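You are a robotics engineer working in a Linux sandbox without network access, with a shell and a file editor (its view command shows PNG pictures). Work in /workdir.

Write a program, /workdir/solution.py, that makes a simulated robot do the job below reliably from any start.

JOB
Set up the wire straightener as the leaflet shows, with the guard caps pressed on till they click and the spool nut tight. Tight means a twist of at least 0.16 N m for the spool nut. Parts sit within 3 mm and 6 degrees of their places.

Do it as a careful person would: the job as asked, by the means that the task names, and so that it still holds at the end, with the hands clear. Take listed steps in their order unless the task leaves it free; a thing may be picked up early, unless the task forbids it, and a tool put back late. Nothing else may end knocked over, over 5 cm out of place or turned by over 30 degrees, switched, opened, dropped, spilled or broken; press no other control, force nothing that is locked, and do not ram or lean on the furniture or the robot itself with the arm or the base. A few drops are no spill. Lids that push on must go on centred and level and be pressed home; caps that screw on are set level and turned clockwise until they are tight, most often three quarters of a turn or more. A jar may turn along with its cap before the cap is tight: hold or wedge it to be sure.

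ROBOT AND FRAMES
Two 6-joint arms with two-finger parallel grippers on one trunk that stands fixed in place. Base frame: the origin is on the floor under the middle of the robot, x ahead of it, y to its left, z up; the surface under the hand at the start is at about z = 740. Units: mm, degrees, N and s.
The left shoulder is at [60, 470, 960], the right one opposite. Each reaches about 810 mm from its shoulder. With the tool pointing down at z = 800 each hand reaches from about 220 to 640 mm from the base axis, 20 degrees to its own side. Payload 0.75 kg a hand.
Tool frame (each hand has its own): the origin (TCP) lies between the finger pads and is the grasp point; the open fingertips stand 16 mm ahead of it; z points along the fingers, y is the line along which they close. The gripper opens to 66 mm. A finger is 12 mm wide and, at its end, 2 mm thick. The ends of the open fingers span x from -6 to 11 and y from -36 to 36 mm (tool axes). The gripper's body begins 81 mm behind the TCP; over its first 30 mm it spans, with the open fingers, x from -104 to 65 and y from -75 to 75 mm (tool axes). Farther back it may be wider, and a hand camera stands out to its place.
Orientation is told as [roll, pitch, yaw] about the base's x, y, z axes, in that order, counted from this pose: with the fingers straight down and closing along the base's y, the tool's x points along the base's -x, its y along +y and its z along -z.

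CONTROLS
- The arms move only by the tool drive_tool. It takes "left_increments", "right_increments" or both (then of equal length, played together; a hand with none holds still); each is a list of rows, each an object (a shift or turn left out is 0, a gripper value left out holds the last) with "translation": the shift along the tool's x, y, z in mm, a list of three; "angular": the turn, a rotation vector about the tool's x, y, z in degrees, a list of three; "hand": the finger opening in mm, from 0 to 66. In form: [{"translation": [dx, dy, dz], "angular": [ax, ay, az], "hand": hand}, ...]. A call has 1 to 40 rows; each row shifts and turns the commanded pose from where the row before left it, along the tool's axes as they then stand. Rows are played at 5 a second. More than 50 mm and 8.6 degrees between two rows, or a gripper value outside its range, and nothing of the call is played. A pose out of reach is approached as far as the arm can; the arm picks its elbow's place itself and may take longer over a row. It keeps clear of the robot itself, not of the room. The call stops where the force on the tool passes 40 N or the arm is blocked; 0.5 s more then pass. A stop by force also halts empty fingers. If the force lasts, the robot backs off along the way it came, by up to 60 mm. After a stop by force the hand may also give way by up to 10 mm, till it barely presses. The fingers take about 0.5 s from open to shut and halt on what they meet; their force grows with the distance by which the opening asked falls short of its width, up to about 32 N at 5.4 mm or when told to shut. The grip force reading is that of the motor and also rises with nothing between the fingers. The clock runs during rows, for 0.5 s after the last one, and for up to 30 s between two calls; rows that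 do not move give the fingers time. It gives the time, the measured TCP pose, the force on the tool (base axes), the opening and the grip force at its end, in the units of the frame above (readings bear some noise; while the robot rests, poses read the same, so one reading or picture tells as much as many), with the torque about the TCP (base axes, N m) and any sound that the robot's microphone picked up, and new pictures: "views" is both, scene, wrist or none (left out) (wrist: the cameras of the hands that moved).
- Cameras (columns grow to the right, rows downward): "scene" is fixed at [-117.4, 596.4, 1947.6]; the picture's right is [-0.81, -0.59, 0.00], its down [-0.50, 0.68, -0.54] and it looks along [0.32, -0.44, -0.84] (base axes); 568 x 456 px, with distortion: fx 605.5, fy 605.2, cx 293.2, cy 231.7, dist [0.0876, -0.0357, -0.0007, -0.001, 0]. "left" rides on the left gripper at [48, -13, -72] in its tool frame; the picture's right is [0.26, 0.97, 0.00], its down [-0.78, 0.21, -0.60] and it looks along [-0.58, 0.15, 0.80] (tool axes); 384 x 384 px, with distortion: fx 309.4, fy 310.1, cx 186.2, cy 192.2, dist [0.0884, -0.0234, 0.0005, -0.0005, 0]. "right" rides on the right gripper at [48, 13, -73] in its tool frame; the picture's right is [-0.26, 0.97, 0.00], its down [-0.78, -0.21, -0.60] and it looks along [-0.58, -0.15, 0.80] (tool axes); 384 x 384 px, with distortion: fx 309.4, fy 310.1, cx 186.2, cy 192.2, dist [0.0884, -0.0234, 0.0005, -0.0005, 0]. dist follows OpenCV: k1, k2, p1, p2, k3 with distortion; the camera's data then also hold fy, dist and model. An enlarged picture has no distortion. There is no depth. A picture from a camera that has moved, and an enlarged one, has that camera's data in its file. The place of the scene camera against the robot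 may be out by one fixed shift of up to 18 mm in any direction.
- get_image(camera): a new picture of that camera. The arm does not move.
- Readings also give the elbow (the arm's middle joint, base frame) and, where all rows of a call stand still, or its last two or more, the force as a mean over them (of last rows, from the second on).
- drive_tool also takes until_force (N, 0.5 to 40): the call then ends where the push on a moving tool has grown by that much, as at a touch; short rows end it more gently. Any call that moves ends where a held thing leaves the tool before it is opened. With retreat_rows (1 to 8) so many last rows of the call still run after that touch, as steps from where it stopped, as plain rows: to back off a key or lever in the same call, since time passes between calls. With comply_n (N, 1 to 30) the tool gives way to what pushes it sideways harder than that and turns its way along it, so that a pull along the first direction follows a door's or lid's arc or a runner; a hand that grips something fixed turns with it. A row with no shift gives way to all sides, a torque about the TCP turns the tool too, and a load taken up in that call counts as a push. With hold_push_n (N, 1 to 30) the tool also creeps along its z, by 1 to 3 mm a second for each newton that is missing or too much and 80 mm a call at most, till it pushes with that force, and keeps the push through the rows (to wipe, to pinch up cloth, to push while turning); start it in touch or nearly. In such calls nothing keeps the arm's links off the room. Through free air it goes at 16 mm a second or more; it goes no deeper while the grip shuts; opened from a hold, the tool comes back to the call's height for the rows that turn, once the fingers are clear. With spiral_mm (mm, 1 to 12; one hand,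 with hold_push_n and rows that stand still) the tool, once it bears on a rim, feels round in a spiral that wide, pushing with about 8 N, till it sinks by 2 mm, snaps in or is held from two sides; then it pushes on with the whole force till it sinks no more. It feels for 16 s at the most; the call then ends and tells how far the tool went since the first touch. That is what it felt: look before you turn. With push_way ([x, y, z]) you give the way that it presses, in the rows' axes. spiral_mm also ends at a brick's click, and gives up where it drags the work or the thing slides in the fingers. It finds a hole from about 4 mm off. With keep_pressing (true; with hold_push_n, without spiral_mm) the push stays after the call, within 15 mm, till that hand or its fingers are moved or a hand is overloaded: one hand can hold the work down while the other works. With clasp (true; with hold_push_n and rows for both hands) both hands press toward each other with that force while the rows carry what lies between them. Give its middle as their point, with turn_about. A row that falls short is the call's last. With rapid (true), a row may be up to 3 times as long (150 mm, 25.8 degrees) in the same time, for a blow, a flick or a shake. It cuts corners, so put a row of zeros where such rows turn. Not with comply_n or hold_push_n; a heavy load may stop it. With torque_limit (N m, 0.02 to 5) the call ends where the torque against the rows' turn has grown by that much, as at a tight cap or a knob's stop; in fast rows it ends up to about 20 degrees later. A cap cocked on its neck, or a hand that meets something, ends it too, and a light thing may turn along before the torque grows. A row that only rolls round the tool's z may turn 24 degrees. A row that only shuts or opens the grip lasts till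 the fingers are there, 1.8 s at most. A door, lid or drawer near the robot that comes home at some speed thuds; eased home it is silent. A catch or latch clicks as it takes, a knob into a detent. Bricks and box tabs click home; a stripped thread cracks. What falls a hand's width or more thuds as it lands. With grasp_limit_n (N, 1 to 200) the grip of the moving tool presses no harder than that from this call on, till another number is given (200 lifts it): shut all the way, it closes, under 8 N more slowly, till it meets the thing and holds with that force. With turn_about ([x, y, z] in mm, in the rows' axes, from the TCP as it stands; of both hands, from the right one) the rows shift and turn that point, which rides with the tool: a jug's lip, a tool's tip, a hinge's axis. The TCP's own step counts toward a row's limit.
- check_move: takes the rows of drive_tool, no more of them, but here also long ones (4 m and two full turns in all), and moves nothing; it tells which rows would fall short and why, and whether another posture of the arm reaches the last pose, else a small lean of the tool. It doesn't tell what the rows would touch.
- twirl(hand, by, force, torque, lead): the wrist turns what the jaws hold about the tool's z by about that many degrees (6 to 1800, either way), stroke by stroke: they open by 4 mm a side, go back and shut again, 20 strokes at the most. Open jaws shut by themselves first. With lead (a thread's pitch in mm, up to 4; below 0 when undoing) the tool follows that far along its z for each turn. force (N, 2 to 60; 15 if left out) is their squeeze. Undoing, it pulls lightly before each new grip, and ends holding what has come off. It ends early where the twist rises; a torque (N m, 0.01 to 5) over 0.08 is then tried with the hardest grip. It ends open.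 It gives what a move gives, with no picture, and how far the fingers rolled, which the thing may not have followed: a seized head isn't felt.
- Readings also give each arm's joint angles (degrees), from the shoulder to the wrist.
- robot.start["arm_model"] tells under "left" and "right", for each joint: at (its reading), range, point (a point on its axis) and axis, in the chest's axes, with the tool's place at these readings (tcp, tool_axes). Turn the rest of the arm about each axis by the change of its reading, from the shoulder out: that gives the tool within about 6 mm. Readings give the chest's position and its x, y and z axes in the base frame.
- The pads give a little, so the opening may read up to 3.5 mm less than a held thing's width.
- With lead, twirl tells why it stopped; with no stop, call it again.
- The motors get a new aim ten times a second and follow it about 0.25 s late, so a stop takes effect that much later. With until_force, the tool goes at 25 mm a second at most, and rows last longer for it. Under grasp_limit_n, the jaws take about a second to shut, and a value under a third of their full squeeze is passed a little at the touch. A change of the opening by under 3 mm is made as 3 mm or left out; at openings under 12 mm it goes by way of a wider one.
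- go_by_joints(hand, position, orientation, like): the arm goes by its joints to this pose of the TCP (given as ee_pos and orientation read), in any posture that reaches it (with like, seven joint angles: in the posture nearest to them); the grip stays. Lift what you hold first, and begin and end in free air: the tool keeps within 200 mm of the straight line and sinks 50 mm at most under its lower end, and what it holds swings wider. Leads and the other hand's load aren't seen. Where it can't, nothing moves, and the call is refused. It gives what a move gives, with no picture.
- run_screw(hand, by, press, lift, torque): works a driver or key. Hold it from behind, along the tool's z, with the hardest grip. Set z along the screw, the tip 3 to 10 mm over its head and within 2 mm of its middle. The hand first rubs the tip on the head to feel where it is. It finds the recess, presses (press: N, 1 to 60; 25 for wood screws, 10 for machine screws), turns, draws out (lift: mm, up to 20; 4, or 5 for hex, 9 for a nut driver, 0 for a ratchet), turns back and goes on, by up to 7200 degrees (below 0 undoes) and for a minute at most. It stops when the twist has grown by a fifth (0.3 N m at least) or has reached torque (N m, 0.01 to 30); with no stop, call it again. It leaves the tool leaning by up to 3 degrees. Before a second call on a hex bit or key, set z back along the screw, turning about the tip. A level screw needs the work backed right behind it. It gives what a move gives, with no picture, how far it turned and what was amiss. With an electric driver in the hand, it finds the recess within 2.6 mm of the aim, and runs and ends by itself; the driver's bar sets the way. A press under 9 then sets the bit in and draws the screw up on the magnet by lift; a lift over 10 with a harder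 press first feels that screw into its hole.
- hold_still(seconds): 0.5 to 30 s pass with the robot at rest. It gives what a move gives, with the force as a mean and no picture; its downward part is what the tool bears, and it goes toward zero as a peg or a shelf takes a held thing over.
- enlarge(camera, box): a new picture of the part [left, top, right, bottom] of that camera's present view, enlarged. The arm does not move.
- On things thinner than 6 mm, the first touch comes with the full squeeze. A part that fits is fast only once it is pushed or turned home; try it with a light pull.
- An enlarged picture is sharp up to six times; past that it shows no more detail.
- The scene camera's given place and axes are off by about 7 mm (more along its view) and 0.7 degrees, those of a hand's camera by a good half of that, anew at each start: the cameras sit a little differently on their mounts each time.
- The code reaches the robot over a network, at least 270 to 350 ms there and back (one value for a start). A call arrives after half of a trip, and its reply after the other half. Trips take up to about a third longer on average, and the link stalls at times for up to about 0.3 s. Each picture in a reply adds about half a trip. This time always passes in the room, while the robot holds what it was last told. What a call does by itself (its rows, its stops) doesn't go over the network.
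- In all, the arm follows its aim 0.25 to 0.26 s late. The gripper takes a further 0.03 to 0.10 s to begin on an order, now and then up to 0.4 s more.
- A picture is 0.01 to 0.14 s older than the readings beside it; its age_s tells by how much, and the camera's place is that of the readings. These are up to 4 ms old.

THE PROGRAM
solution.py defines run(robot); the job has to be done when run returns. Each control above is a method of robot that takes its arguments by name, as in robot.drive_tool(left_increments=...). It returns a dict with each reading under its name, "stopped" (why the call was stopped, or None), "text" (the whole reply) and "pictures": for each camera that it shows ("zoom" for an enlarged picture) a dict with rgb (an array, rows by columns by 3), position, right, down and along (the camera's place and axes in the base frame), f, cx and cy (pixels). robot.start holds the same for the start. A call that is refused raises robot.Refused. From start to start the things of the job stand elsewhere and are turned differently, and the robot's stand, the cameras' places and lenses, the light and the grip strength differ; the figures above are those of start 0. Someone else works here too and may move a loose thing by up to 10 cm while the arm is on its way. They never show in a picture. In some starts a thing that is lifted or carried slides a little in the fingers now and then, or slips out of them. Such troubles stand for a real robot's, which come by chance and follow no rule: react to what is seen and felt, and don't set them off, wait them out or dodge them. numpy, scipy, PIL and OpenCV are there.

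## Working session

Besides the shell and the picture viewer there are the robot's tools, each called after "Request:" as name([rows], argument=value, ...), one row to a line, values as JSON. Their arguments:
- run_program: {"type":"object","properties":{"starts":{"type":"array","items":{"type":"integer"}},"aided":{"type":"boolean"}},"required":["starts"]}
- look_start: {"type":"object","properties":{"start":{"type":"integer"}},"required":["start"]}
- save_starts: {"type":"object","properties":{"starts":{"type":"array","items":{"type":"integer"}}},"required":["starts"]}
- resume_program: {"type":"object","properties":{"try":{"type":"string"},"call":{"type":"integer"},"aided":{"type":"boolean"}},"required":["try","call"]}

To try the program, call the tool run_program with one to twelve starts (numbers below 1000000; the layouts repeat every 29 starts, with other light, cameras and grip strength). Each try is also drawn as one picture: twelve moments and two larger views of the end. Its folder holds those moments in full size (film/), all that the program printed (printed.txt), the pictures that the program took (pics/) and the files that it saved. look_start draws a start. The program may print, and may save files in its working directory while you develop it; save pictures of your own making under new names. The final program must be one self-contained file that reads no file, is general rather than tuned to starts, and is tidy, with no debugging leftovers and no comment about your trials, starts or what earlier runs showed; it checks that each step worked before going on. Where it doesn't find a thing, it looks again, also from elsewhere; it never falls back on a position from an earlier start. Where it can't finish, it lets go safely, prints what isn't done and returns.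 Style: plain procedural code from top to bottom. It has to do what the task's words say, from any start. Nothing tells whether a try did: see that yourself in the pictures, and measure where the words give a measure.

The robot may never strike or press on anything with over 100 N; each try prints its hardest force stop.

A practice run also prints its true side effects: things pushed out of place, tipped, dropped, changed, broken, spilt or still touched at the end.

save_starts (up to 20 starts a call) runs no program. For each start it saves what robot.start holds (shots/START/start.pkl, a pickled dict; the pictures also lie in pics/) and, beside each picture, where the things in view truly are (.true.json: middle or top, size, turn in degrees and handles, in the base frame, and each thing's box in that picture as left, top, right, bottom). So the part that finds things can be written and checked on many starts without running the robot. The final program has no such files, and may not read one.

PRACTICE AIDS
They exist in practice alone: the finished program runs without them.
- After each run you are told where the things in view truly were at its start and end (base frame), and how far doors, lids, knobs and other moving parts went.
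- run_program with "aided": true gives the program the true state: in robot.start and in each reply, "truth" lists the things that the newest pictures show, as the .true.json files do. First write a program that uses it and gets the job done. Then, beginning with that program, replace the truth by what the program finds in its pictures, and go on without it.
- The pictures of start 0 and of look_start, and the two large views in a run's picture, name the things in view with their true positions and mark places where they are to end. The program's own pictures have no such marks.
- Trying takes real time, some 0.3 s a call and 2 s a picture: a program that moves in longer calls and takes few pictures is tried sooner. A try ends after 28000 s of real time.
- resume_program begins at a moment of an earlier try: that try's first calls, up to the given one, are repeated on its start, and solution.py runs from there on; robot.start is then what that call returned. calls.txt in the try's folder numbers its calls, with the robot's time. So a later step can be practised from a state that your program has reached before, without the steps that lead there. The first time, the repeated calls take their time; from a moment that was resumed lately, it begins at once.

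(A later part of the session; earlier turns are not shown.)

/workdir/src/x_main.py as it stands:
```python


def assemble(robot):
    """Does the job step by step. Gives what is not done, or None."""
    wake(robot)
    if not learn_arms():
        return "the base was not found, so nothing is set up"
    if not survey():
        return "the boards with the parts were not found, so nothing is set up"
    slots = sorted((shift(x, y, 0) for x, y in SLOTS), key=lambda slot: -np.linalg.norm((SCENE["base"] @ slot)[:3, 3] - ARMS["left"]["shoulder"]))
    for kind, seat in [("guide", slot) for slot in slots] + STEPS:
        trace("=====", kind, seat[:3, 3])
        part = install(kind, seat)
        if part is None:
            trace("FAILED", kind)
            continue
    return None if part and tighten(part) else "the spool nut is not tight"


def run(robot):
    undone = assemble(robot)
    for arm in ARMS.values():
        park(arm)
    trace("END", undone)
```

```bash
cd /workdir && ls src dev runs | head -100 && wc -l src/*.py solution.py && cat build.sh
```

```text
dev:
bench.py
cal_arm.py
cal_base.py
cal_fing.py
cal_parts.py
kin.py
off.py
ol.py
pl.py
plot.py
sol.py
sv.py
truth.py
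v0.py
x0.py

runs:
002_start1
004_start3
005_start21
006_start28
007_start1
007_start17
007_start23
007_start25
007_start26
007_start8
008_start1
008_start21
008_start8
009_start0
009_start11
009_start17
009_start25
009_start3
009_start8
010_start19
010_start25
011_start17
011_start2
011_start23
011_start25
011_start6
011_start8
012_start14
012_start21
013_start14
014_start14
015_start14

src:
a_geom.py
b_vision.py
c_models.py
d_arm.py
e_calib.py
f_survey.py
g_plan.py
h_act.py
x_main.py
y_dev.py
    85 src/a_geom.py
   222 src/b_vision.py
   113 src/c_models.py
   190 src/d_arm.py
   164 src/e_calib.py
   260 src/f_survey.py
   119 src/g_plan.py
   341 src/h_act.py
    24 src/x_main.py
    49 src/y_dev.py
  1567 solution.py
  3134 total
#!/bin/bash
# usage: build.sh [main file]
cd /workdir; cat src/[a-w]_*.py ${1:-src/x_main.py} src/y_dev.py > solution.py; cp solution.py dev/sol.py; python -m pyflakes solution.py 2>/dev/null; python -m py_compile solution.py
```

```bash
cd /workdir && cat src/h_act.py src/x_main.py src/y_dev.py
```

```text
# ---------------------------------------------------------------- taking, carrying and placing

PITCH = 1.25
TIGHT = 0.3


def raised(pose, height):
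    return shift(0, 0, height) @ pose


def off(arm, goal):
    """Where the fingers are, counted from a goal."""
    return tool_pose(arm)[:3, 3] - goal[:3, 3]


def close_up(arm, part):
    return snap(arm, middle(part), SIZES[part["kind"]][0] * 1.2 + 14)


def examine(arm, part):
    """Reads a loose part's pose from close by. Tells whether it is still about where it was."""
    kind, pic = part["kind"], close_up(arm, part)
    found = read_part(kind, pic, [part["pose"]] + (guesses(kind, {"place": middle(part)}) if kind in LATHES else []))
    trace("examine", pic["id"], kind, "%.2f" % found["worth"], np.round(middle(found) - middle(part), 1), round(slant(found["pose"]) / DEG), "gap %.1f" % floor_gap(kind, found["pose"]))
    if found["worth"] > LIKELY - 0.12:
        part.update(found)
    return found["worth"] > LIKELY - 0.12


def approach(part, seat, failures):
    """Brings a hand over a part and plans its carry from what is seen there. Gives the plan, or None."""
    doubt = SCENE["dice"].random(2 * len(holds(part["kind"])[0])) * min(failures, 3)
    for look in range(3):
        move = plan(part, seat, doubt)
        if move is None:
            trace("NO PLAN")
            return None
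        arm, over = take_turn(move["arm"]), raised(part["pose"] @ move["grip"], 28)
        step = gap(tool_pose(arm), over)
        if look and np.linalg.norm(step[:3]) < 16 and np.linalg.norm(step[3:]) < 20 * DEG:
            break
        travel(arm, over, 66)
        if not examine(arm, part):
            return None
    trace("plan", arm["hand"], "%.1f" % move["cost"], "tilt %.0f > %.0f" % tuple(180 - slant(p) / DEG for p in (over, move["pose"] @ move["put"])), "lift", move["lift"], "seat" if move["seat"] is not None else np.round(move["pose"][:3, 3]))
    return move


def take(arm, part, move):
    """Closes the fingers on a part and lifts it, noting its pose in the tool's frame. Tells whether it is held."""
    grip, opening = part["pose"] @ move["grip"], move["width"] + 2 * FINGER_GAP
    tips = carry(grip, finger_corners(opening, 1, 16.3))[:, 2].min()
    clear = raised(grip, np.clip(carry(part["pose"], part_points(part["kind"]))[:, 2].max() + 4 - tips, 4, 24))
    straight(arm, clear, opening=opening)
    settle(arm, clear, (1.5, 3), 3)
    straight(arm, grip, pace=6, free=False)
    settle(arm, grip, (1.5, 1.3), 2)
    trace("take", np.round(off(arm, grip), 1), end=" ")
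    move["held"] = inv(tool_pose(arm)) @ part["pose"]
    move["held"][1, 3] = inv(move["grip"])[1, 3]
    set_fingers(arm, 0, 2)
    trace("width %.1f" % (arm["width"] - move["width"]))
    if not holding(arm, move):
        let_go(arm, opening)
        return False
    straight(arm, raised(grip, 30), pace=8, free=False)
    return holding(arm, move)


def holding(arm, move):
    return -3.8 < arm["width"] - move["width"] < 1.5


def let_go(arm, opening, rise=28):
    set_fingers(arm, opening, 2)
    straight(arm, raised(tool_pose(arm), rise), pace=8, free=False)


def see_held(arm, part, move):
    """Looks where the held part is in the fingers, as it may have slid. Tells whether it was seen there."""
    tool, model = tool_pose(arm), part_model(part["kind"])
    part["pose"] = tool @ move["held"]
    pic = close_up(arm, part)
    found = fit([(pic, model)], part["pose"], [1, 1, 1, 0.03, 0.03, 0.03], pic["f"] / 80)
    for twist in (0, -10, 10, -25, 25) if found["score"] < 0.68 else ():
        start = seek(pic, model, tool @ shift(PAD, 0, 10) @ spin(1, twist * DEG) @ shift(-PAD, 0, -10) @ move["held"], pic["f"] / 12)
        other = fit([(pic, model)], start, [3, 3, 3, 0.1, 0.1, 0.1], 12)
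        found = other if other["score"] > found["score"] + 0.03 else found
    trace("held", pic["id"], "%.2f" % found["score"], np.round((inv(tool) @ found["pose"] - move["held"])[:3, 3], 1), np.round(move["held"][:3, :3] @ gap(part["pose"], found["pose"])[3:] / DEG, 1))
    if found["score"] > 0.5:
        part["pose"], move["held"] = found["pose"], inv(tool) @ found["pose"]
    return found["score"] > 0.5


def move_base(pose):
    """Notes a new pose of the base, and of all that is on it."""
    SCENE["base"] = pose
    for part in SCENE["parts"]:
        if part["seat"] is not None:
            part["pose"] = pose @ part["seat"]


def check_base(arm, carried=None):
    """Fits the base anew from where the hand is, looking past the parts. Tells whether it is about where it was."""
    pic = snap(arm)
    for part in SCENE["parts"]:
        if part is carried or part["seat"] is not None and part["kind"] != "guard":
            cover(pic, carry(part["pose"], part_points(part["kind"])), 3)
    found = fit([(pic, base_edges)], SCENE["base"], [3, 3, 1.5, 0.006, 0.006, 0.02], 6)
    if found["score"] < 0.65:
        other = see_base(pic)
        found = other if other["score"] > 0.7 and other["count"] > 80 else found
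    trace("base", pic["id"], "%.2f %.0f" % (found["score"], found["count"]), np.round(gap(SCENE["base"], found["pose"]) / np.r_[1, 1, 1, DEG, DEG, DEG], 1))
    if found["score"] > 0.55 and found["count"] > 30:
        move_base(found["pose"])
    return found["score"] > 0.55 or found["count"] == 0


def work_down(arm, goal, entry, lift):
    """Lowers a held part over its peg or into its slot, feeling round where it sticks. Tells whether it got down."""
    ready = raised(goal, entry + 3)
    straight(arm, ready, pace=6)
    settle(arm, ready, (0.9, 1.5), 3)
    trace("ready", np.round(off(arm, ready), 1))
    lead = np.zeros(3)
    for radius in (0, 0, 0.8, 1.5, 2.2, 1.2, 3):
        angles = np.linspace(0, 2 * np.pi, 12 if radius else 3)
        lead[2] = min(off(arm, goal)[2], entry) - 0.5
        poses = frame(pos=lead + radius * np.c_[np.cos(angles), np.sin(angles), 0 * angles]) @ goal
        reply = follow(arm, tool_angles(arm, poses), free=False, push=np.minimum(np.arange(len(poses)) * 1.5, 3))
        trace("feel", radius, np.round(off(arm, raised(goal, entry)), 1), arm["force"])
        if lift + 1.5 < off(arm, goal)[2] < entry - 3:
            reply = straight(arm, raised(goal, lift), pace=5, free=False)
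            trace("down", np.round(off(arm, raised(goal, lift)), 1), arm["force"])
        if off(arm, goal)[2] < lift + 2 or reply["stopped"]:
            break
        lead[:2] = np.clip(lead[:2] - 0.7 * (off(arm, goal)[:2] - (radius, 0)) / (1 + radius / 2), -3.5, 3.5)
    return off(arm, goal)[2] < lift + 2 and np.linalg.norm(off(arm, goal)[:2]) < 4


def press_home(arm, goal):
    """Pushes a held cap down, harder and harder, until it is heard to snap on. Tells whether it was."""
    heard = False
    for push in (8, 13, 18, 23, 28):
        reply = follow(arm, tool_angles(arm, np.array([goal] * 3)), free=False, push=push - np.array([3, 0, 0]))
        trace("press", push, np.round(off(arm, goal), 1), arm["force"], reply.get("heard"))
        heard = "snap" in str(reply.get("heard")) or "click" in str(reply.get("heard"))
        if heard or reply["stopped"]:
            break
    straight(arm, tool_pose(arm), free=False)
    return heard


def put_on(arm, part, move):
    """Carries a held part to its seat and lets it go there. Tells whether it went on."""
    kind, seat = part["kind"], move["seat"]
    entry, turned = ENTRY[kind][0], seat @ move["put"] @ inv(move["grip"])
    for attempt in range(3):
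        goal = SCENE["base"] @ turned @ inv(move["held"])
        if not workable(arm, part, raised(goal, move["lift"])):
            return False
        travel(arm, raised(goal, entry + 15))
        if not holding(arm, move) or not see_held(arm, part, move):
            return False
        check_base(arm, part)
        was, goal = goal, SCENE["base"] @ turned @ inv(move["held"])
        if np.linalg.norm(gap(was, goal)[:3]) > 10 or not workable(arm, part, raised(goal, move["lift"])):
            continue
        if work_down(arm, goal, entry, move["lift"]) and (kind != "cap" or press_home(arm, goal)):
            let_go(arm, move["width"] + 2 * FINGER_GAP)
            part.update(seat=seat, pose=SCENE["base"] @ seat)
            return True
        straight(arm, raised(goal, entry + 15), pace=6, free=False)
    return False


def workable(arm, part, pose):
    """Whether the hand can go to a pose that differs a little from the planned one."""
    q = tool_angles(arm, pose)
    fine = (q > JOINT_LOW - 5 * DEG).all() and (q < JOINT_HIGH + 2 * DEG).all() and headroom(pose[None], arm["width"], obstacles(part))[0] > -2.5
    if not fine: trace("UNWORKABLE", np.round(q / DEG), headroom(pose[None], arm["width"], obstacles(part)))
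    return fine


def set_down(arm, part, move, pose):
    """Carries a held part to a pose on the table and lets it go there."""
    travel(arm, raised(pose @ inv(move["held"]), 20))
    if holding(arm, move):
        was = move["held"]
        see_held(arm, part, move)
        goal = pose @ inv(was)
        goal = raised(goal, -floor_gap(part["kind"], goal @ move["held"]))
        straight(arm, raised(goal, 5), pace=6)
        straight(arm, raised(goal, -1.5), pace=3, free=False)
        trace("set down", np.round(off(arm, goal), 1))
    part["pose"] = tool_pose(arm) @ move["held"]
    let_go(arm, move["width"] + 2 * FINGER_GAP)


def put_aside(arm, part, move):
    """Sets a held part down on the handiest free spot, the way up that it would have on its seat."""
    kind = part["kind"]
    options = [inv(move["held"])[None], np.array([move["width"]]), np.zeros(1)]
    poses = [resting(kind, flat_pose(0, 0, 0, heading(move["pose"][:, 0]) + yaw * DEG), spot) for spot in free_spots(part) for yaw in (0, -45, 45)]
    costs, turns = np.hstack([grip_costs(arm, part, pose, 30, options) for pose in poses])
    best = np.argmin(costs)
    trace("put aside", costs[best])
    set_down(arm, part, move, poses[best] @ symmetries(kind)[int(turns[best])] if np.isfinite(costs[best]) else move["from"])


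def height_on_seat(arm, part, heights):
    """Looks how far above its seat a part is, starting from these heights; None where it is not on its peg."""
    set_fingers(arm, 66)
    seated = SCENE["base"] @ part["seat"]
    pic, model = snap(arm, carry(seated, UP * (np.mean(heights) + 16 * (part["kind"] == "guide"))), SIZES[part["kind"]][0] * 1.2 + 14), part_model(part["kind"])
    fits = [fit([(pic, model)], raised(seated, height), [0.7, 0.7, 3, 0.03, 0.03, 0.02], pic["f"] / 50) for height in heights]
    found = max(fits, key=lambda one: one["score"])
    step = gap(seated, found["pose"])
    trace("placed", pic["id"], "%.2f" % found["score"], np.round(step / np.r_[1, 1, 1, DEG, DEG, DEG], 1))
    part["pose"] = found["pose"] if found["score"] > 0.5 else part["pose"]
    return step[2] if found["score"] > 0.5 and np.linalg.norm(step[:2]) < 4 else None


def in_place(arm, part):
    """Looks whether a part that was let go has come to sit on its seat. A cap that snapped on, and the nut, need only be on their pegs."""
    if part["kind"] != "cap":
        set_fingers(arm, 66)
        check_base(arm)
    height = height_on_seat(arm, part, (5, 10) if part["kind"] == "nut" else (0, 5, 10))
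    return height is not None and height < {"nut": 13, "cap": 5}.get(part["kind"], 2.5)


def install(kind, seat):
    """Brings a part of this kind onto a seat, by way of the table if need be. Gives the part, or None."""
    last = SCENE["boards"][kind in ("guard", "brass roller", "nylon roller")][:3, 3]
    part, failures = None, 0
    for _ in range(12):
        if not any(part is known for known in SCENE["parts"]):
            part = search(kind, last)
        if part is None or failures > 6:
            return None
        last, move = middle(part), approach(part, seat, failures)
        if move is None:
            forget([part])
            failures += 1
            continue
        arm, move["from"] = move["arm"], grounded(part)
        if not take(arm, part, move):
            failures += 1
        elif move["seat"] is None:
            set_down(arm, part, move, move["pose"] @ move["put"] @ inv(move["grip"]))
        elif not put_on(arm, part, move):
            failures += 1
            if arm["width"] > 3:
                put_aside(arm, part, move)
            else:
                last = np.r_[tool_pose(arm)[:2, 3], BOARD]
                forget([part])
        elif not in_place(arm, part):
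            failures += 1
            part["seat"] = None
        elif np.allclose(move["seat"], seat):
            return part
    return None


# ---------------------------------------------------------------- the nut

def stroke_poses(arm, nut):
    """The tool's poses, in the base's frame from the nut's middle, for the longest clockwise stroke with little tilt."""
    best, most = None, 0
    for tilt in range(0, 49, 4):
        poses = shift(0, 0, 3) @ hand_pose(outward(arm, middle(nut)) + np.arange(126, -127, -6) * DEG, tilt * DEG) @ shift(-PAD, 0, 4.5 - 16.3)
        seated = shift(*carry(SCENE["base"], nut["seat"][:3, 3])) @ poses
        good = reachable(arm, seated) & reachable(arm, raised(seated, 25)) & (headroom(seated, 39, obstacles(nut)) > 0.5)
        ends = np.flatnonzero(np.diff(np.r_[0, good, 0])).reshape(-1, 2)
        for first, last in ends:
            if (last - first - 6) / (1 + (tilt / 25) ** 2) > most:
                best, most = poses[first:last], (last - first - 6) / (1 + (tilt / 25) ** 2)
    return most, best


def tighten(nut):
    """Turns the nut down in strokes until it sits on the spool and resists with more than enough twist."""
    choices = [stroke_poses(arm, nut) for arm in ARMS.values()]
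    arm, (worth, poses) = max(zip(ARMS.values(), choices), key=lambda choice: choice[1][0])
    if worth == 0:
        return False
    take_turn(arm)
    sweep = 6 * (len(poses) - 1)
    trace("strokes", arm["hand"], sweep, "tilt", round(180 - slant(poses[0]) / DEG))
    height, tight = 10, False
    for _ in range(14):
        travel(arm, shift(*middle(nut)) @ raised(poses[len(poses) // 2], 24), 66)
        check_base(arm)
        height = height_on_seat(arm, nut, (height - 1.5, height + 1.5))
        if height is None or tight:
            return tight and height is not None and height < 2.5
        centre = middle(nut)
        travel(arm, shift(*centre) @ raised(poses[0], 18), 39)
        for stroke in range(1 if height < 0.8 and sweep > 100 else int(np.ceil(np.clip(height / PITCH / 2, 0.8, 2) * 360 / sweep))):
            path = shift(*centre) @ poses
            if stroke:
                follow(arm, tool_angles(arm, path[::-1]), free=False)
            else:
                straight(arm, path[0], pace=6, free=False)
            settle(arm, path[0], (1.5, 1.5), 2)
            tight, stopped = turn_nut(arm, path, height < 3)
            set_fingers(arm, 39, 2)
            sunk = 0.85 * PITCH * sweep / 360 * (height > 0)
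            height, centre = height - sunk, centre - sunk * UP
            if tight or stopped:
                break
        straight(arm, raised(tool_pose(arm), 22), pace=8, free=False)
    return False


def turn_nut(arm, path, low):
    """One stroke. Tells whether the nut held out against a twist that counts as tight, and whether the stroke was cut short."""
    set_fingers(arm, 0, 2)
    if not -4 < arm["width"] - SIZES["nut"][3] < 1.5:
        trace("NUT MISSED", arm["width"])
        return False, True
    twists, at = [], 0
    for first, last in ((1, 2), (2, len(path))):
        reply = follow(arm, tool_angles(arm, path[first:last]), free=False, push=1, **({"torque_limit": TIGHT} if first > 1 else {}))
        stopped = bool(reply["stopped"])
        if stopped:
            reply = play(arm, [nudge(arm["command"], np.r_[0, 0, 0, -4 * DEG * arm["read"][2, :3]])])
        twists.append(-np.dot(reply[arm["hand"] + "_ft_torque"], arm["read"][:3, 2]))
        if twists[-1] > TIGHT:
            break
    trace("stroke", np.round(twists, 2), arm["width"], np.round(off(arm, path[-1]), 1), reply.get("heard"))
    return twists[-1] > TIGHT, stopped


STEPS = ([("brass roller", shift(x, y, 21.8)) for x, y in BACK_PINS] + [("nylon roller", shift(x, y, 21.8)) for x, y in FRONT_PINS]
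         + [("guard", shift(32, 0, 35.2))] + [("cap", shift(x, y, 46.2)) for x, y in POSTS]
         + [(kind, shift(*SPINDLE, z)) for kind, z in (("ring", 5), ("spool", 27), ("nut", 52))])


def assemble(robot):
    """Does the job step by step. Gives what is not done, or None."""
    wake(robot)
    if not learn_arms():
        return "the base was not found, so nothing is set up"
    if not survey():
        return "the boards with the parts were not found, so nothing is set up"
    slots = sorted((shift(x, y, 0) for x, y in SLOTS), key=lambda slot: -np.linalg.norm((SCENE["base"] @ slot)[:3, 3] - ARMS["left"]["shoulder"]))
    for kind, seat in [("guide", slot) for slot in slots] + STEPS:
        trace("=====", kind, seat[:3, 3])
        part = install(kind, seat)
        if part is None:
            trace("FAILED", kind)
            continue
    return None if part and tighten(part) else "the spool nut is not tight"


def run(robot):
    undone = assemble(robot)
    for arm in ARMS.values():
        park(arm)
    trace("END", undone)


# ---- DEV
import pickle, time, traceback, os
LOG = []
_tf = open("trace.txt", "w") if __name__ != "sol" else __import__("sys").stdout
def trace(*a, end="\n"):
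    print("[%d %.0f]" % (len(LOG), _clock[0]), *a, file=_tf, flush=True, end=end)
_clock = [0]
_call = call
TRUTH = {}
def call(control, **options):
    reply = _call(control, **options)
    _clock[0] = reply.get("clock", _clock[0])
    if "truth" in reply: TRUTH["now"] = reply["truth"]
    LOG.append((control, options, {k: v for k, v in reply.items() if k != "pictures"},
                {h: {k: np.copy(a[k]) for k in ("q", "sag", "sense", "offset", "bend", "command") if k in a} for h, a in ARMS.items()}))
    if reply.get("stopped"): trace("STOPPED", control, reply["stopped"][:90])
    if reply.get("heard"): trace("HEARD", reply["heard"])
    return reply
_snap = snap
PICS = []
def snap(arm, *a, **k):
    pic = _snap(arm, *a, **k)
    pic["id"] = len(PICS)
    PICS.append({"call": len(LOG), "hand": arm["hand"], "rgb": np.uint8(pic["rgb"]), "f": pic["f"], "c": pic["c"], "camera": pic["camera"], "tool": tool_pose(arm),
                 "width": arm["width"], "base": SCENE["base"], "fits": [], "truth": TRUTH.get("now"), "pic": pic})
    return pic
_fit = fit
def fit(views, *a, **k):
    r = _fit(views, *a, **k)
    for pic, model in views:
        if "id" in pic:
            seen = inv(pic["camera"]) @ r["pose"]
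            keep, uv, _ = view_edges(pic, seen, model(inv(seen)[:3, 3]))
            PICS[pic["id"]]["fits"].append((r["score"], r["pose"], np.float32(uv[keep])))
    return r
_run = run
def run(robot):
    np.set_printoptions(precision=2, suppress=True, linewidth=200)
    t = time.time()
    try:
        _run(robot)
    except Exception:
        traceback.print_exc(file=_tf); print(traceback.format_exc()[-300:])
    finally:
        for p in PICS: p["free"] = np.packbits(p.pop("pic")["free"])
        pickle.dump({"log": LOG, "pics": PICS, "arms": ARMS, "scene": {k: v for k, v in SCENE.items() if k != "robot"}}, open("log.pkl", "wb"))
        trace("real", round(time.time() - t))
```

```bash
cd /workdir && cat src/a_geom.py src/b_vision.py src/c_models.py
```

```text
"""Sets up the wire straightener: guides, rollers, guard, caps, brake ring, spool and nut.

Units are mm, N and radians. A pose is a 4 x 4 matrix in the robot's base frame unless told otherwise.
"""
import cv2
import numpy as np
from scipy.optimize import least_squares
from scipy.spatial import ConvexHull
from scipy.spatial.transform import Rotation

DEG = np.pi / 180
UP = np.array([0.0, 0.0, 1.0])
TABLE, BOARD, PLATE = 740.0, 749.0, 758.0

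ARMS = {}
SCENE = {}


# ---------------------------------------------------------------- geometry

def unit(v):
    v = np.asarray(v, float)
    return v / (np.linalg.norm(v, axis=-1, keepdims=True) + 1e-12)


def frame(rot=np.eye(3), pos=(0, 0, 0)):
    pos = np.asarray(pos, float)
    out = np.zeros(np.broadcast_shapes(rot.shape[:-2], pos.shape[:-1]) + (4, 4))
    out[..., :3, :3], out[..., :3, 3], out[..., 3, 3] = rot, pos, 1
    return out


def shift(x, y, z):
    return frame(pos=(x, y, z))


def spin(axis, angle):
    """Poses that turn about the x, y or z axis (0, 1, 2) by one angle or an array of them."""
    out = np.zeros(np.shape(angle) + (4, 4))
    i, j = (axis + 1) % 3, (axis + 2) % 3
    out[..., axis, axis] = out[..., 3, 3] = 1
    out[..., i, i] = out[..., j, j] = np.cos(angle)
    out[..., j, i], out[..., i, j] = np.sin(angle), -np.sin(angle)
    return out


def turn(vec):
    return cv2.Rodrigues(np.asarray(vec, float))[0]


def inv(pose):
    return np.linalg.inv(pose)


def carry(pose, pts):
    return np.asarray(pts, float) @ pose[:3, :3].T + pose[:3, 3]


def nudge(pose, step):
    """The pose after a shift and a rotation vector along its own axes."""
    return pose @ frame(turn(step[3:]), step[:3])


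def gap(a, b):
    """The step that nudges pose a to pose b."""
    rel = inv(a) @ b
    return np.r_[rel[:3, 3], Rotation.from_matrix(rel[:3, :3]).as_rotvec()]


def heading(vec):
    return np.arctan2(vec[..., 1], vec[..., 0])


def slant(pose):
    """The angle between a pose's z axis and the vertical."""
    return np.arccos(np.clip(pose[..., 2, 2], -1, 1))


def flat_pose(x, y, z, yaw):
    return shift(x, y, z) @ spin(2, yaw)


def hand_pose(yaw, tilt):
    """The tool at the origin, fingers down and tilted toward the yaw's direction."""
    return spin(2, yaw) @ spin(1, np.pi - tilt)


# ---------------------------------------------------------------- fitting edge models to pictures
# A model is a function of the eye's place in the model's frame. It gives the edges seen from there, a row for each:
# point (3), direction (3), outward direction (3), colour of the inside against the outside (3, zero for any), weight.

ANY = (0, 0, 0)


def edge_rows(pts, along, outward, tint, weight=1.0):
    n = len(pts)
    return np.hstack([pts] + [np.broadcast_to(v, (n, 3)) for v in (along, outward, tint)] + [np.full((n, 1), weight)])


def line_edge(a, b, outward, tint, step, weight=1.0):
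    a, b = np.array(a, float), np.array(b, float)
    n = max(2, int(np.linalg.norm(b - a) / step))
    return edge_rows(a + np.outer((np.arange(n) + 0.5) / n, b - a), unit(b - a), outward, tint, weight)


def circle_edge(centre, radius, n, tint, weight=1.0):
    phi = (np.arange(n) + 0.5) * 2 * np.pi / n
    out = np.c_[np.cos(phi), np.sin(phi), np.zeros(n)]
    return edge_rows(centre + radius * out, np.c_[-out[:, 1], out[:, 0], out[:, 2]], out, tint, weight)


def box_edges(x, y, z, hx, hy, tint, step):
    return [line_edge((x + (a - b) * hx, y + (b + a) * hy, z), (x + (a + b) * hx, y + (b - a) * hy, z), (a, b, 0), tint, step)
            for a, b in ((1, 0), (-1, 0), (0, 1), (0, -1))]


def hidden(pts, eye, drums):
    """Which points the upright drums (x, y, radius, foot, top) hide from the eye."""
    out = np.zeros(len(pts), bool)
    ray = eye - pts
    rise = np.where(np.abs(ray[:, 2]) < 1e-6, 1e-6, ray[:, 2])
    level = (ray[:, :2] ** 2).sum(1) + 1e-9
    for x, y, radius, foot, top in drums:
        a, b = (foot - pts[:, 2]) / rise, (top - pts[:, 2]) / rise
        low, high = np.maximum(np.minimum(a, b), 0), np.minimum(np.maximum(a, b), 1)
        rel = pts[:, :2] - (x, y)
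        nearest = np.clip(-(rel * ray[:, :2]).sum(1) / level, low, high)
        out |= (high > low) & (((rel + nearest[:, None] * ray[:, :2]) ** 2).sum(1) < radius ** 2)
    return out


def lathe_edges(profile, creases, eye, n=64):
    """Edges of a turned part. Its profile (radius, height) runs from the lower bore out, up and in."""
    profile = np.array(profile, float)
    run = np.diff(profile, axis=0)
    face = unit(np.c_[run[:, 1], -run[:, 0]])
    walls = [(a, b) for a, b in zip(profile, profile[1:]) if b[1] - a[1] > 2]
    rows = []
    for j, (radius, z) in enumerate(profile):
        bore = j in (0, len(run))
        ring = circle_edge((0, 0, z), radius, n // 2 if bore else n, (-1, -1, -1) if bore else ANY)
        ray = unit(eye - ring[:, :3])
        ray = np.c_[(ray * ring[:, 6:9]).sum(1), ray[:, 2]]
        before, after = face[max(j - 1, 0)], face[min(j, len(run) - 1)]
        front = np.c_[ray @ before > 0, ray @ after > 0]
        if bore:
            rows.append(ring[(ray @ before > 0.15) & (radius > 0)])
        elif before[0] * after[1] > before[1] * after[0]:
            out = unit(before + after)
            ring[:, 6:9] = ring[:, 6:9] * out[0] + (0, 0, out[1])
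            rows.append(ring[front.sum(1) == 1])
            if j in creases:
                ring[:, 12] = 0.4
                rows.append(ring[front.all(1)])
    far = np.hypot(eye[0], eye[1])
    for a, b in walls:
        for sign in (1, -1) if far > a[0] + 1 else ():
            phi = heading(eye) + sign * np.arccos(a[0] / far)
            out = np.array([np.cos(phi), np.sin(phi), 0])
            rows.append(line_edge(out * a[0] + UP * a[1], out * b[0] + UP * b[1], out, ANY, 8 * profile[:, 0].max() / n))
    rows = np.vstack(rows)
    return rows[~hidden(rows[:, :3], eye, [(0, 0, min(a[0], b[0]) - 0.15, a[1] + 0.05, b[1] - 0.05) for a, b in walls])]


def prism_edges(outline, half, eye, step, tint):
    """Edges of a plate with a convex outline (anticlockwise in x, y) between z = -half and half."""
    outline = np.c_[outline, np.zeros(len(outline))]
    ahead = np.roll(outline, -1, 0)
    face = unit(np.cross(ahead - outline, UP))
    front = ((eye - outline) * face).sum(1) > 0
    rows = []
    for k, (a, b, out) in enumerate(zip(outline, ahead, face)):
        for sign in (1, -1):
            shown = eye[2] * sign > half
            if shown or front[k]:
                inner = shown and front[k]
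                rows.append(line_edge(a + sign * half * UP, b + sign * half * UP, out + sign * UP, ANY if inner else tint, step, 0.3 if inner else 1))
        if front[k] != front[k - 1]:
            rows.append(line_edge(a - half * UP, a + half * UP, out + face[k - 1], tint, step))
    return rows


def picture(rgb, f, centre, camera):
    """A picture made ready for fitting; "free" marks the pixels that nothing near the camera covers."""
    img = np.float32(rgb)
    soft = cv2.GaussianBlur(img, (0, 0), 1.0)
    return {"rgb": img, "f": f, "c": np.array(centre, float), "camera": camera, "free": np.ones(img.shape[:2], np.uint8),
            "gain": 100 / (cv2.GaussianBlur(img.mean(2), (0, 0), 5) + 12),
            "gx": cv2.Sobel(soft, -1, 1, 0, scale=1 / 8), "gy": cv2.Sobel(soft, -1, 0, 1, scale=1 / 8)}


def pixels(pic, pts):
    """The pixels of points given in the camera's frame."""
    return pts[..., :2] / np.maximum(pts[..., 2:], 1.0) * pic["f"] + pic["c"]


def project(pic, pts):
    return pixels(pic, carry(inv(pic["camera"]), pts))


def ground(pic, uv, height):
    """The points at this height that the pixels show."""
    uv = np.asarray(uv, float)
    ray = np.concatenate([(uv - pic["c"]) / pic["f"], np.ones(uv.shape[:-1] + (1,))], -1) @ pic["camera"][:3, :3].T
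    eye = pic["camera"][:3, 3]
    return eye + ray * (height - eye[2]) / np.minimum(ray[..., 2:], -0.02)


def sample(img, uv):
    out = cv2.remap(img, np.float32(uv).reshape(-1, uv.shape[-2], 2), None, cv2.INTER_LINEAR, borderMode=cv2.BORDER_REPLICATE)
    return out.reshape(uv.shape[:-1] + img.shape[2:])


def in_view(pic, uv):
    keep = (uv > 3).all(-1) & (uv < np.array(pic["free"].shape[::-1]) - 4).all(-1)
    keep[keep] = pic["free"][uv[keep, 1].astype(int), uv[keep, 0].astype(int)] > 0
    return keep


def cover(pic, pts, margin):
    """Marks the pixels within the outline of these points as covered."""
    hull = cv2.convexHull(np.int32(np.clip(project(pic, pts), -9000, 9000)))
    cv2.fillConvexPoly(pic["free"], hull, 0)
    cv2.polylines(pic["free"], [hull], True, 0, 2 * int(margin) + 1)


def view_edges(pic, seen, rows):
    """For a model at the pose "seen" in the camera's frame: which edges are in view, their pixels, their normals."""
    pts = carry(seen, rows[:, :3])
    uv = pixels(pic, pts)
    normal = unit(pixels(pic, pts + 0.1 * rows[:, 3:6] @ seen[:3, :3].T) - uv)[:, ::-1] * (1, -1)
    side = ((pixels(pic, pts + 0.1 * rows[:, 6:9] @ seen[:3, :3].T) - uv) * normal).sum(1)
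    return (pts[:, 2] > 20) & in_view(pic, uv), uv, normal * np.where(side < 0, -1, 1)[:, None]


def edge_strength(pic, uv, normal, tint):
    """The contrast across each edge, at pixels uv (edges by places by 2)."""
    step = -(sample(pic["gx"], uv) * normal[:, None, :1] + sample(pic["gy"], uv) * normal[:, None, 1:])
    signed = np.maximum((step * unit(tint)[:, None]).sum(2), 0)
    return np.where(np.abs(tint).sum(1)[:, None] > 0, signed, np.linalg.norm(step, axis=2))


def match(pic, model, pose, reach):
    """For each edge in view: the offset to the picture's edge, its weight, the trust in it, its slope with the pose."""
    seen = inv(pic["camera"]) @ pose
    rows = model(inv(seen)[:3, 3])
    keep, uv, normal = view_edges(pic, seen, rows)
    if not keep.any():
        return np.zeros((0, 9))
    rows, uv, normal = rows[keep], uv[keep], normal[keep]
    steps = np.arange(-np.ceil(2 * reach + 1), np.ceil(2 * reach + 1) + 0.1, 0.5)
    power = edge_strength(pic, uv[:, None] + steps[:, None] * normal[:, None], normal, rows[:, 9:12]) * sample(pic["gain"], uv[:, None])
    mid = power[:, 1:-1]
    worth = (mid >= power[:, :-2]) * (mid > power[:, 2:]) * mid / (mid + 8) * np.exp(-0.5 * (steps[1:-1] / (1.3 * reach)) ** 2)
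    i, k = np.arange(len(rows)), worth.argmax(1) + 1
    wide = cv2.blur(np.float32(power), (3, 1))
    a, b, c = wide[i, k - 1], wide[i, k], wide[i, k + 1]
    offset = steps[k] + 0.5 * np.clip(0.5 * (a - c) / np.minimum(a - 2 * b + c, -1e-6), -1, 1)
    trust = (worth.max(1) > 0) * power[i, k] ** 2 / (power[i, k] ** 2 + 6)
    pts = carry(seen, rows[:, :3])
    slope = np.c_[normal, -(normal * pts[:, :2]).sum(1) / pts[:, 2]] * pic["f"] / pts[:, 2:] @ seen[:3, :3]
    return np.c_[offset, rows[:, 12], trust, slope, np.cross(rows[:, :3], slope)]


def fit(views, pose, spread, reach, prior=None):
    """Fits one pose to (picture, model) pairs. Spread tells how far it may stray from the prior, along its own axes."""
    prior = pose if prior is None else prior
    stiff = np.diag(1 / np.asarray(spread, float) ** 2)
    for radius in [r for r in (16, 11, 8, 5.5, 4, 2.8, 2) if r < reach] + [1.5, 1.5]:
        found = np.vstack([match(pic, model, pose, radius) for pic, model in views])
        if len(found) < 12:
            return {"pose": prior, "score": 0.0, "count": 0, "info": np.zeros((6, 6))}
        offset, weight, trust, slope = found[:, 0], found[:, 1], found[:, 2], found[:, 3:]
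        step = np.zeros(6)
        for width in (1.0, 0.7, 0.5, 0.45):
            pull = slope.T * trust * weight / (1 + ((offset - slope @ step) / (width * radius)) ** 2) ** 2 / (0.5 * radius) ** 2
            step = np.linalg.solve(pull @ slope + stiff, pull @ offset + stiff @ gap(pose, prior))
        pose = nudge(pose, step)
    good = trust * np.exp(-0.5 * ((offset - slope @ step) / 1.2) ** 2)
    return {"pose": pose, "score": good @ weight / weight.sum(), "count": good.sum(), "info": pull @ slope}


def seek(pic, model, pose, reach, twists=(0,), scales=(1,)):
    """Slides, twists and scales a model over the picture to where its edges fit best."""
    seen = inv(pic["camera"]) @ pose
    rows = model(inv(seen)[:3, 3])
    keep = view_edges(pic, seen, rows)[0]
    if keep.sum() < 12:
        return pose
    rows = rows[keep][::max(1, keep.sum() // 120)]
    pitch = max(1.5, reach / 14)
    blur = {k: cv2.GaussianBlur(pic[k] * (pic["gain"] * pic["free"])[..., None], (0, 0), pitch * 0.7) * pitch for k in ("gx", "gy")}
    line = np.arange(-np.ceil(reach / pitch), np.ceil(reach / pitch) + 1) * pitch
    shifts = np.stack(np.meshgrid(line, line), -1).reshape(-1, 2)
    mid = carry(seen, rows[:, :3].mean(0))
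    best, most = seen, -1
    for twist in twists:
        for scale in scales:
            rot = turn(unit(mid) * twist * DEG)
            moved = frame(rot, mid / scale - rot @ mid) @ seen
            _, uv, normal = view_edges(pic, moved, rows)
            power = edge_strength(blur, uv[:, None] + shifts, normal, rows[:, 9:12])
            total = rows[:, 12] @ (power / (power + 8)) * (1 - 0.1 * (shifts ** 2).sum(1) / reach ** 2)
            if total.max() > most:
                aim = unit(np.r_[pixels(pic, mid) + shifts[total.argmax()] - pic["c"], pic["f"]])
                best, most = frame(turn(np.cross(unit(mid), aim))) @ moved, total.max()
    return pic["camera"] @ best


# ---------------------------------------------------------------- the parts, the base and the hand
# Turned parts have their origin in the middle and z along the bore. A guide has it at its shoulder, x across its faces.
# The base has its origin in the middle of the plate's top, x away from the spindle and y away from the label.

ROLLER = [(4.2, -9), (10.6, -9), (11, -8.6), (11, -1.16), (10, 0), (11, 1.16), (11, 8.6), (10.6, 9), (4.2, 9)], (1, 3, 5, 7)
LATHES = {
    "brass roller": ROLLER,
    "nylon roller": ROLLER,
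    "cap": ([(4, -8), (9, -8), (9, 5.6), (8.3, 7.3), (7, 8), (0, 8)], (1, 4)),
    "ring": ([(5.55, -5), (20, -5), (20, 5), (5.55, 5)], (1, 2)),
    "spool": ([(5.65, -17), (26.64, -17), (27, -16.64), (27, -14.25), (25.2, -14.25), (25.2, 14.25), (27, 14.25),
               (27, 16.64), (26.64, 17), (5.65, 17)], (1, 8)),
    "nut": ([(4.3, -8), (8.5, -8), (8.5, -2.25), (14.2, -2.25), (14.2, 8), (4.3, 8)], (1, 3, 4)),
}
GUIDE_OUTLINE = [(9 * np.cos(a), 24 + 9 * np.sin(a)) for a in np.arange(0, 181, 15) * DEG] + [(-9, 0), (9, 0)]
SLOTS = [(-72, 0), (142.8, 0)]
BACK_PINS = [(-12, 10.5), (32, 10.5), (76, 10.5)]
FRONT_PINS = [(10, -10.5), (54, -10.5)]
POSTS = [(-40, 18), (104, -18)]
SPINDLE = (-125, 0)
# radius round the z axis, lowest and highest z, width in the grip, height of the grip
SIZES = {"brass roller": (11, -9, 9, 22, 0), "nylon roller": (11, -9, 9, 22, 0), "cap": (9, -8, 8, 18, 0), "ring": (20, -5, 5, 40, 0),
         "spool": (27, -17, 17, 54, 4), "nut": (14.2, -8, 8, 28.4, 3), "guide": (9, -11, 33, 18, 18), "guard": (88, -3, 3, 56, 0)}
EITHER_WAY_UP = ("brass roller", "nylon roller", "ring", "spool")
# x, y, radius of the shoulder, its height, radius of the tip, its height
PEGS = ([(*p, 7, 12.8, 2.9, 30.7) for p in BACK_PINS + FRONT_PINS] + [(*p, 7, 32.2, 2.4, 48.2) for p in POSTS]
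        + [(*SPINDLE, 0, 0, 2.85, 59)])


def guide_edges(eye):
    order = [1, 2, 0]
    eye = eye[order]
    rows = prism_edges(GUIDE_OUTLINE, 4, eye, 1.3, (-0.6, -0.5, 1))
    if abs(unit(eye)[2]) > 0.3:
        rows.append(circle_edge((0, 22, 4 * np.sign(eye[2])), 4.5, 24, (1, 0, 0)))
    rows = np.vstack(rows)
    rows[:, :9] = rows[:, :9].reshape(-1, 3, 3)[:, :, np.argsort(order)].reshape(-1, 9)
    return rows


def guard_edges(eye):
    rows = prism_edges([(84, 28), (-84, 28), (-84, -28), (84, -28)], 3, eye, 2.5, (1, -0.6, -0.4))
    return np.vstack(rows + [circle_edge((72 * sign, -18 * sign, 3), 4.15, 24, ANY, 0.3) for sign in (1, -1)])


def part_model(kind):
    if kind in LATHES:
        return lambda eye: lathe_edges(*LATHES[kind], eye)
    return guide_edges if kind == "guide" else guard_edges


def part_points(kind):
    """Points on the outside of a part that span it."""
    if kind in LATHES:
        return np.vstack([circle_edge((0, 0, z), r, 16, ANY)[:, :3] for r, z in LATHES[kind][0][1:-1]])
    if kind == "guard":
        return np.array([(x, y, z) for x in np.linspace(-84, 84, 9) for y in (-28, 28) for z in (-3, 3)])
    return np.array([(x, y, z) for x in (-4, 4) for y, z in GUIDE_OUTLINE] + [(x, y, -11) for x in (-2.5, 2.5) for y in (-6, 6)])


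def base_edges(eye):
    steel = (1, 0.3, 0.5)
    rows = box_edges(0, 0, 0, 160, 45, (-1, 0.3, 0), 3)
    for side in rows:
        if (eye - side[0, :3]) @ side[0, 6:9] > 0:
            side[:, 9:] = (0, 1, 1, 0.3)
    rows += box_edges(10, -36, 0, 50.2, 5.65, steel, 3)
    for x, y in SLOTS:
        rows += box_edges(x, y, 0, 2.75, 6.3, (0, -1, -1), 1.8)
    drums = list(SCENE["screens"])
    for x, y, wide, shoulder, narrow, tip in PEGS:
        rows.append(circle_edge((x, y, tip), narrow, 12, steel))
        drums.append((x, y, narrow + 2, shoulder, tip - 0.5))
        if wide:
            rows.append(circle_edge((x, y, shoulder), wide, 24, steel))
            drums.append((x, y, wide + 0.6, 0, shoulder - 0.5))
    rows = np.vstack(rows)
    return rows[~hidden(rows[:, :3], eye, drums)]


def finger_corners(opening, side, back):
    """The corners of one finger in the tool's frame, from its tip to z = back."""
    tip = np.array([(-2.2, 0, 16.3), (7.7, 0, 16.3), (7.7, 1.7, 16.3), (-2.2, 1.7, 16.3)])
    root = np.array([(-16.5, 3.9, -24), (15.6, 3.9, -24), (15.6, 19.7, -24), (-16.5, 11, -24)])
    return (np.vstack([tip, tip + (root - tip) * (16.3 - back) / 40.3]) + (0, opening / 2, 0)) * (1, side, 1)


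def finger_model(opening):
    def edges(eye):
        rows = []
        for side in (1, -1):
            pts = finger_corners(opening, side, -24)
            hull = ConvexHull((pts - eye)[:, :2] / (pts - eye)[:, 2:]).vertices
            for a, b in zip(hull, np.roll(hull, 1)):
                if min(a, b) < 4:
                    out = unit((pts[a] + pts[b]) / 2 - 0.7 * pts[:4].mean(0) - 0.3 * pts[4:].mean(0))
                    rows.append(line_edge(pts[a], pts[b], out, (-1, -1, -1), 1.4))
        return np.vstack(rows)
    return edges


def hand_points(opening):
    """Points on the fingers, the camera, the gripper's body and the wrist, in the tool's frame."""
    pts = []
    for side in (1, -1):
        for back in (16.3, 11, 5, -3, -12, -24, -40, -60):
            corners = finger_corners(opening, side, back)[4:]
            pts += [corners, (corners[2:3] + corners[3:]) / 2]
    for xs, half, z in (((30, 66), 32, -64), ((-25, 25), 75, -81), ((-104, -65), 45, -97), ((-135, -45, 60), 50, -150), ((-55, 55), 55, -210)):
        pts.append([(x, y, z) for x in xs for y in np.linspace(-half, half, 5)])
    return np.vstack(pts)
```

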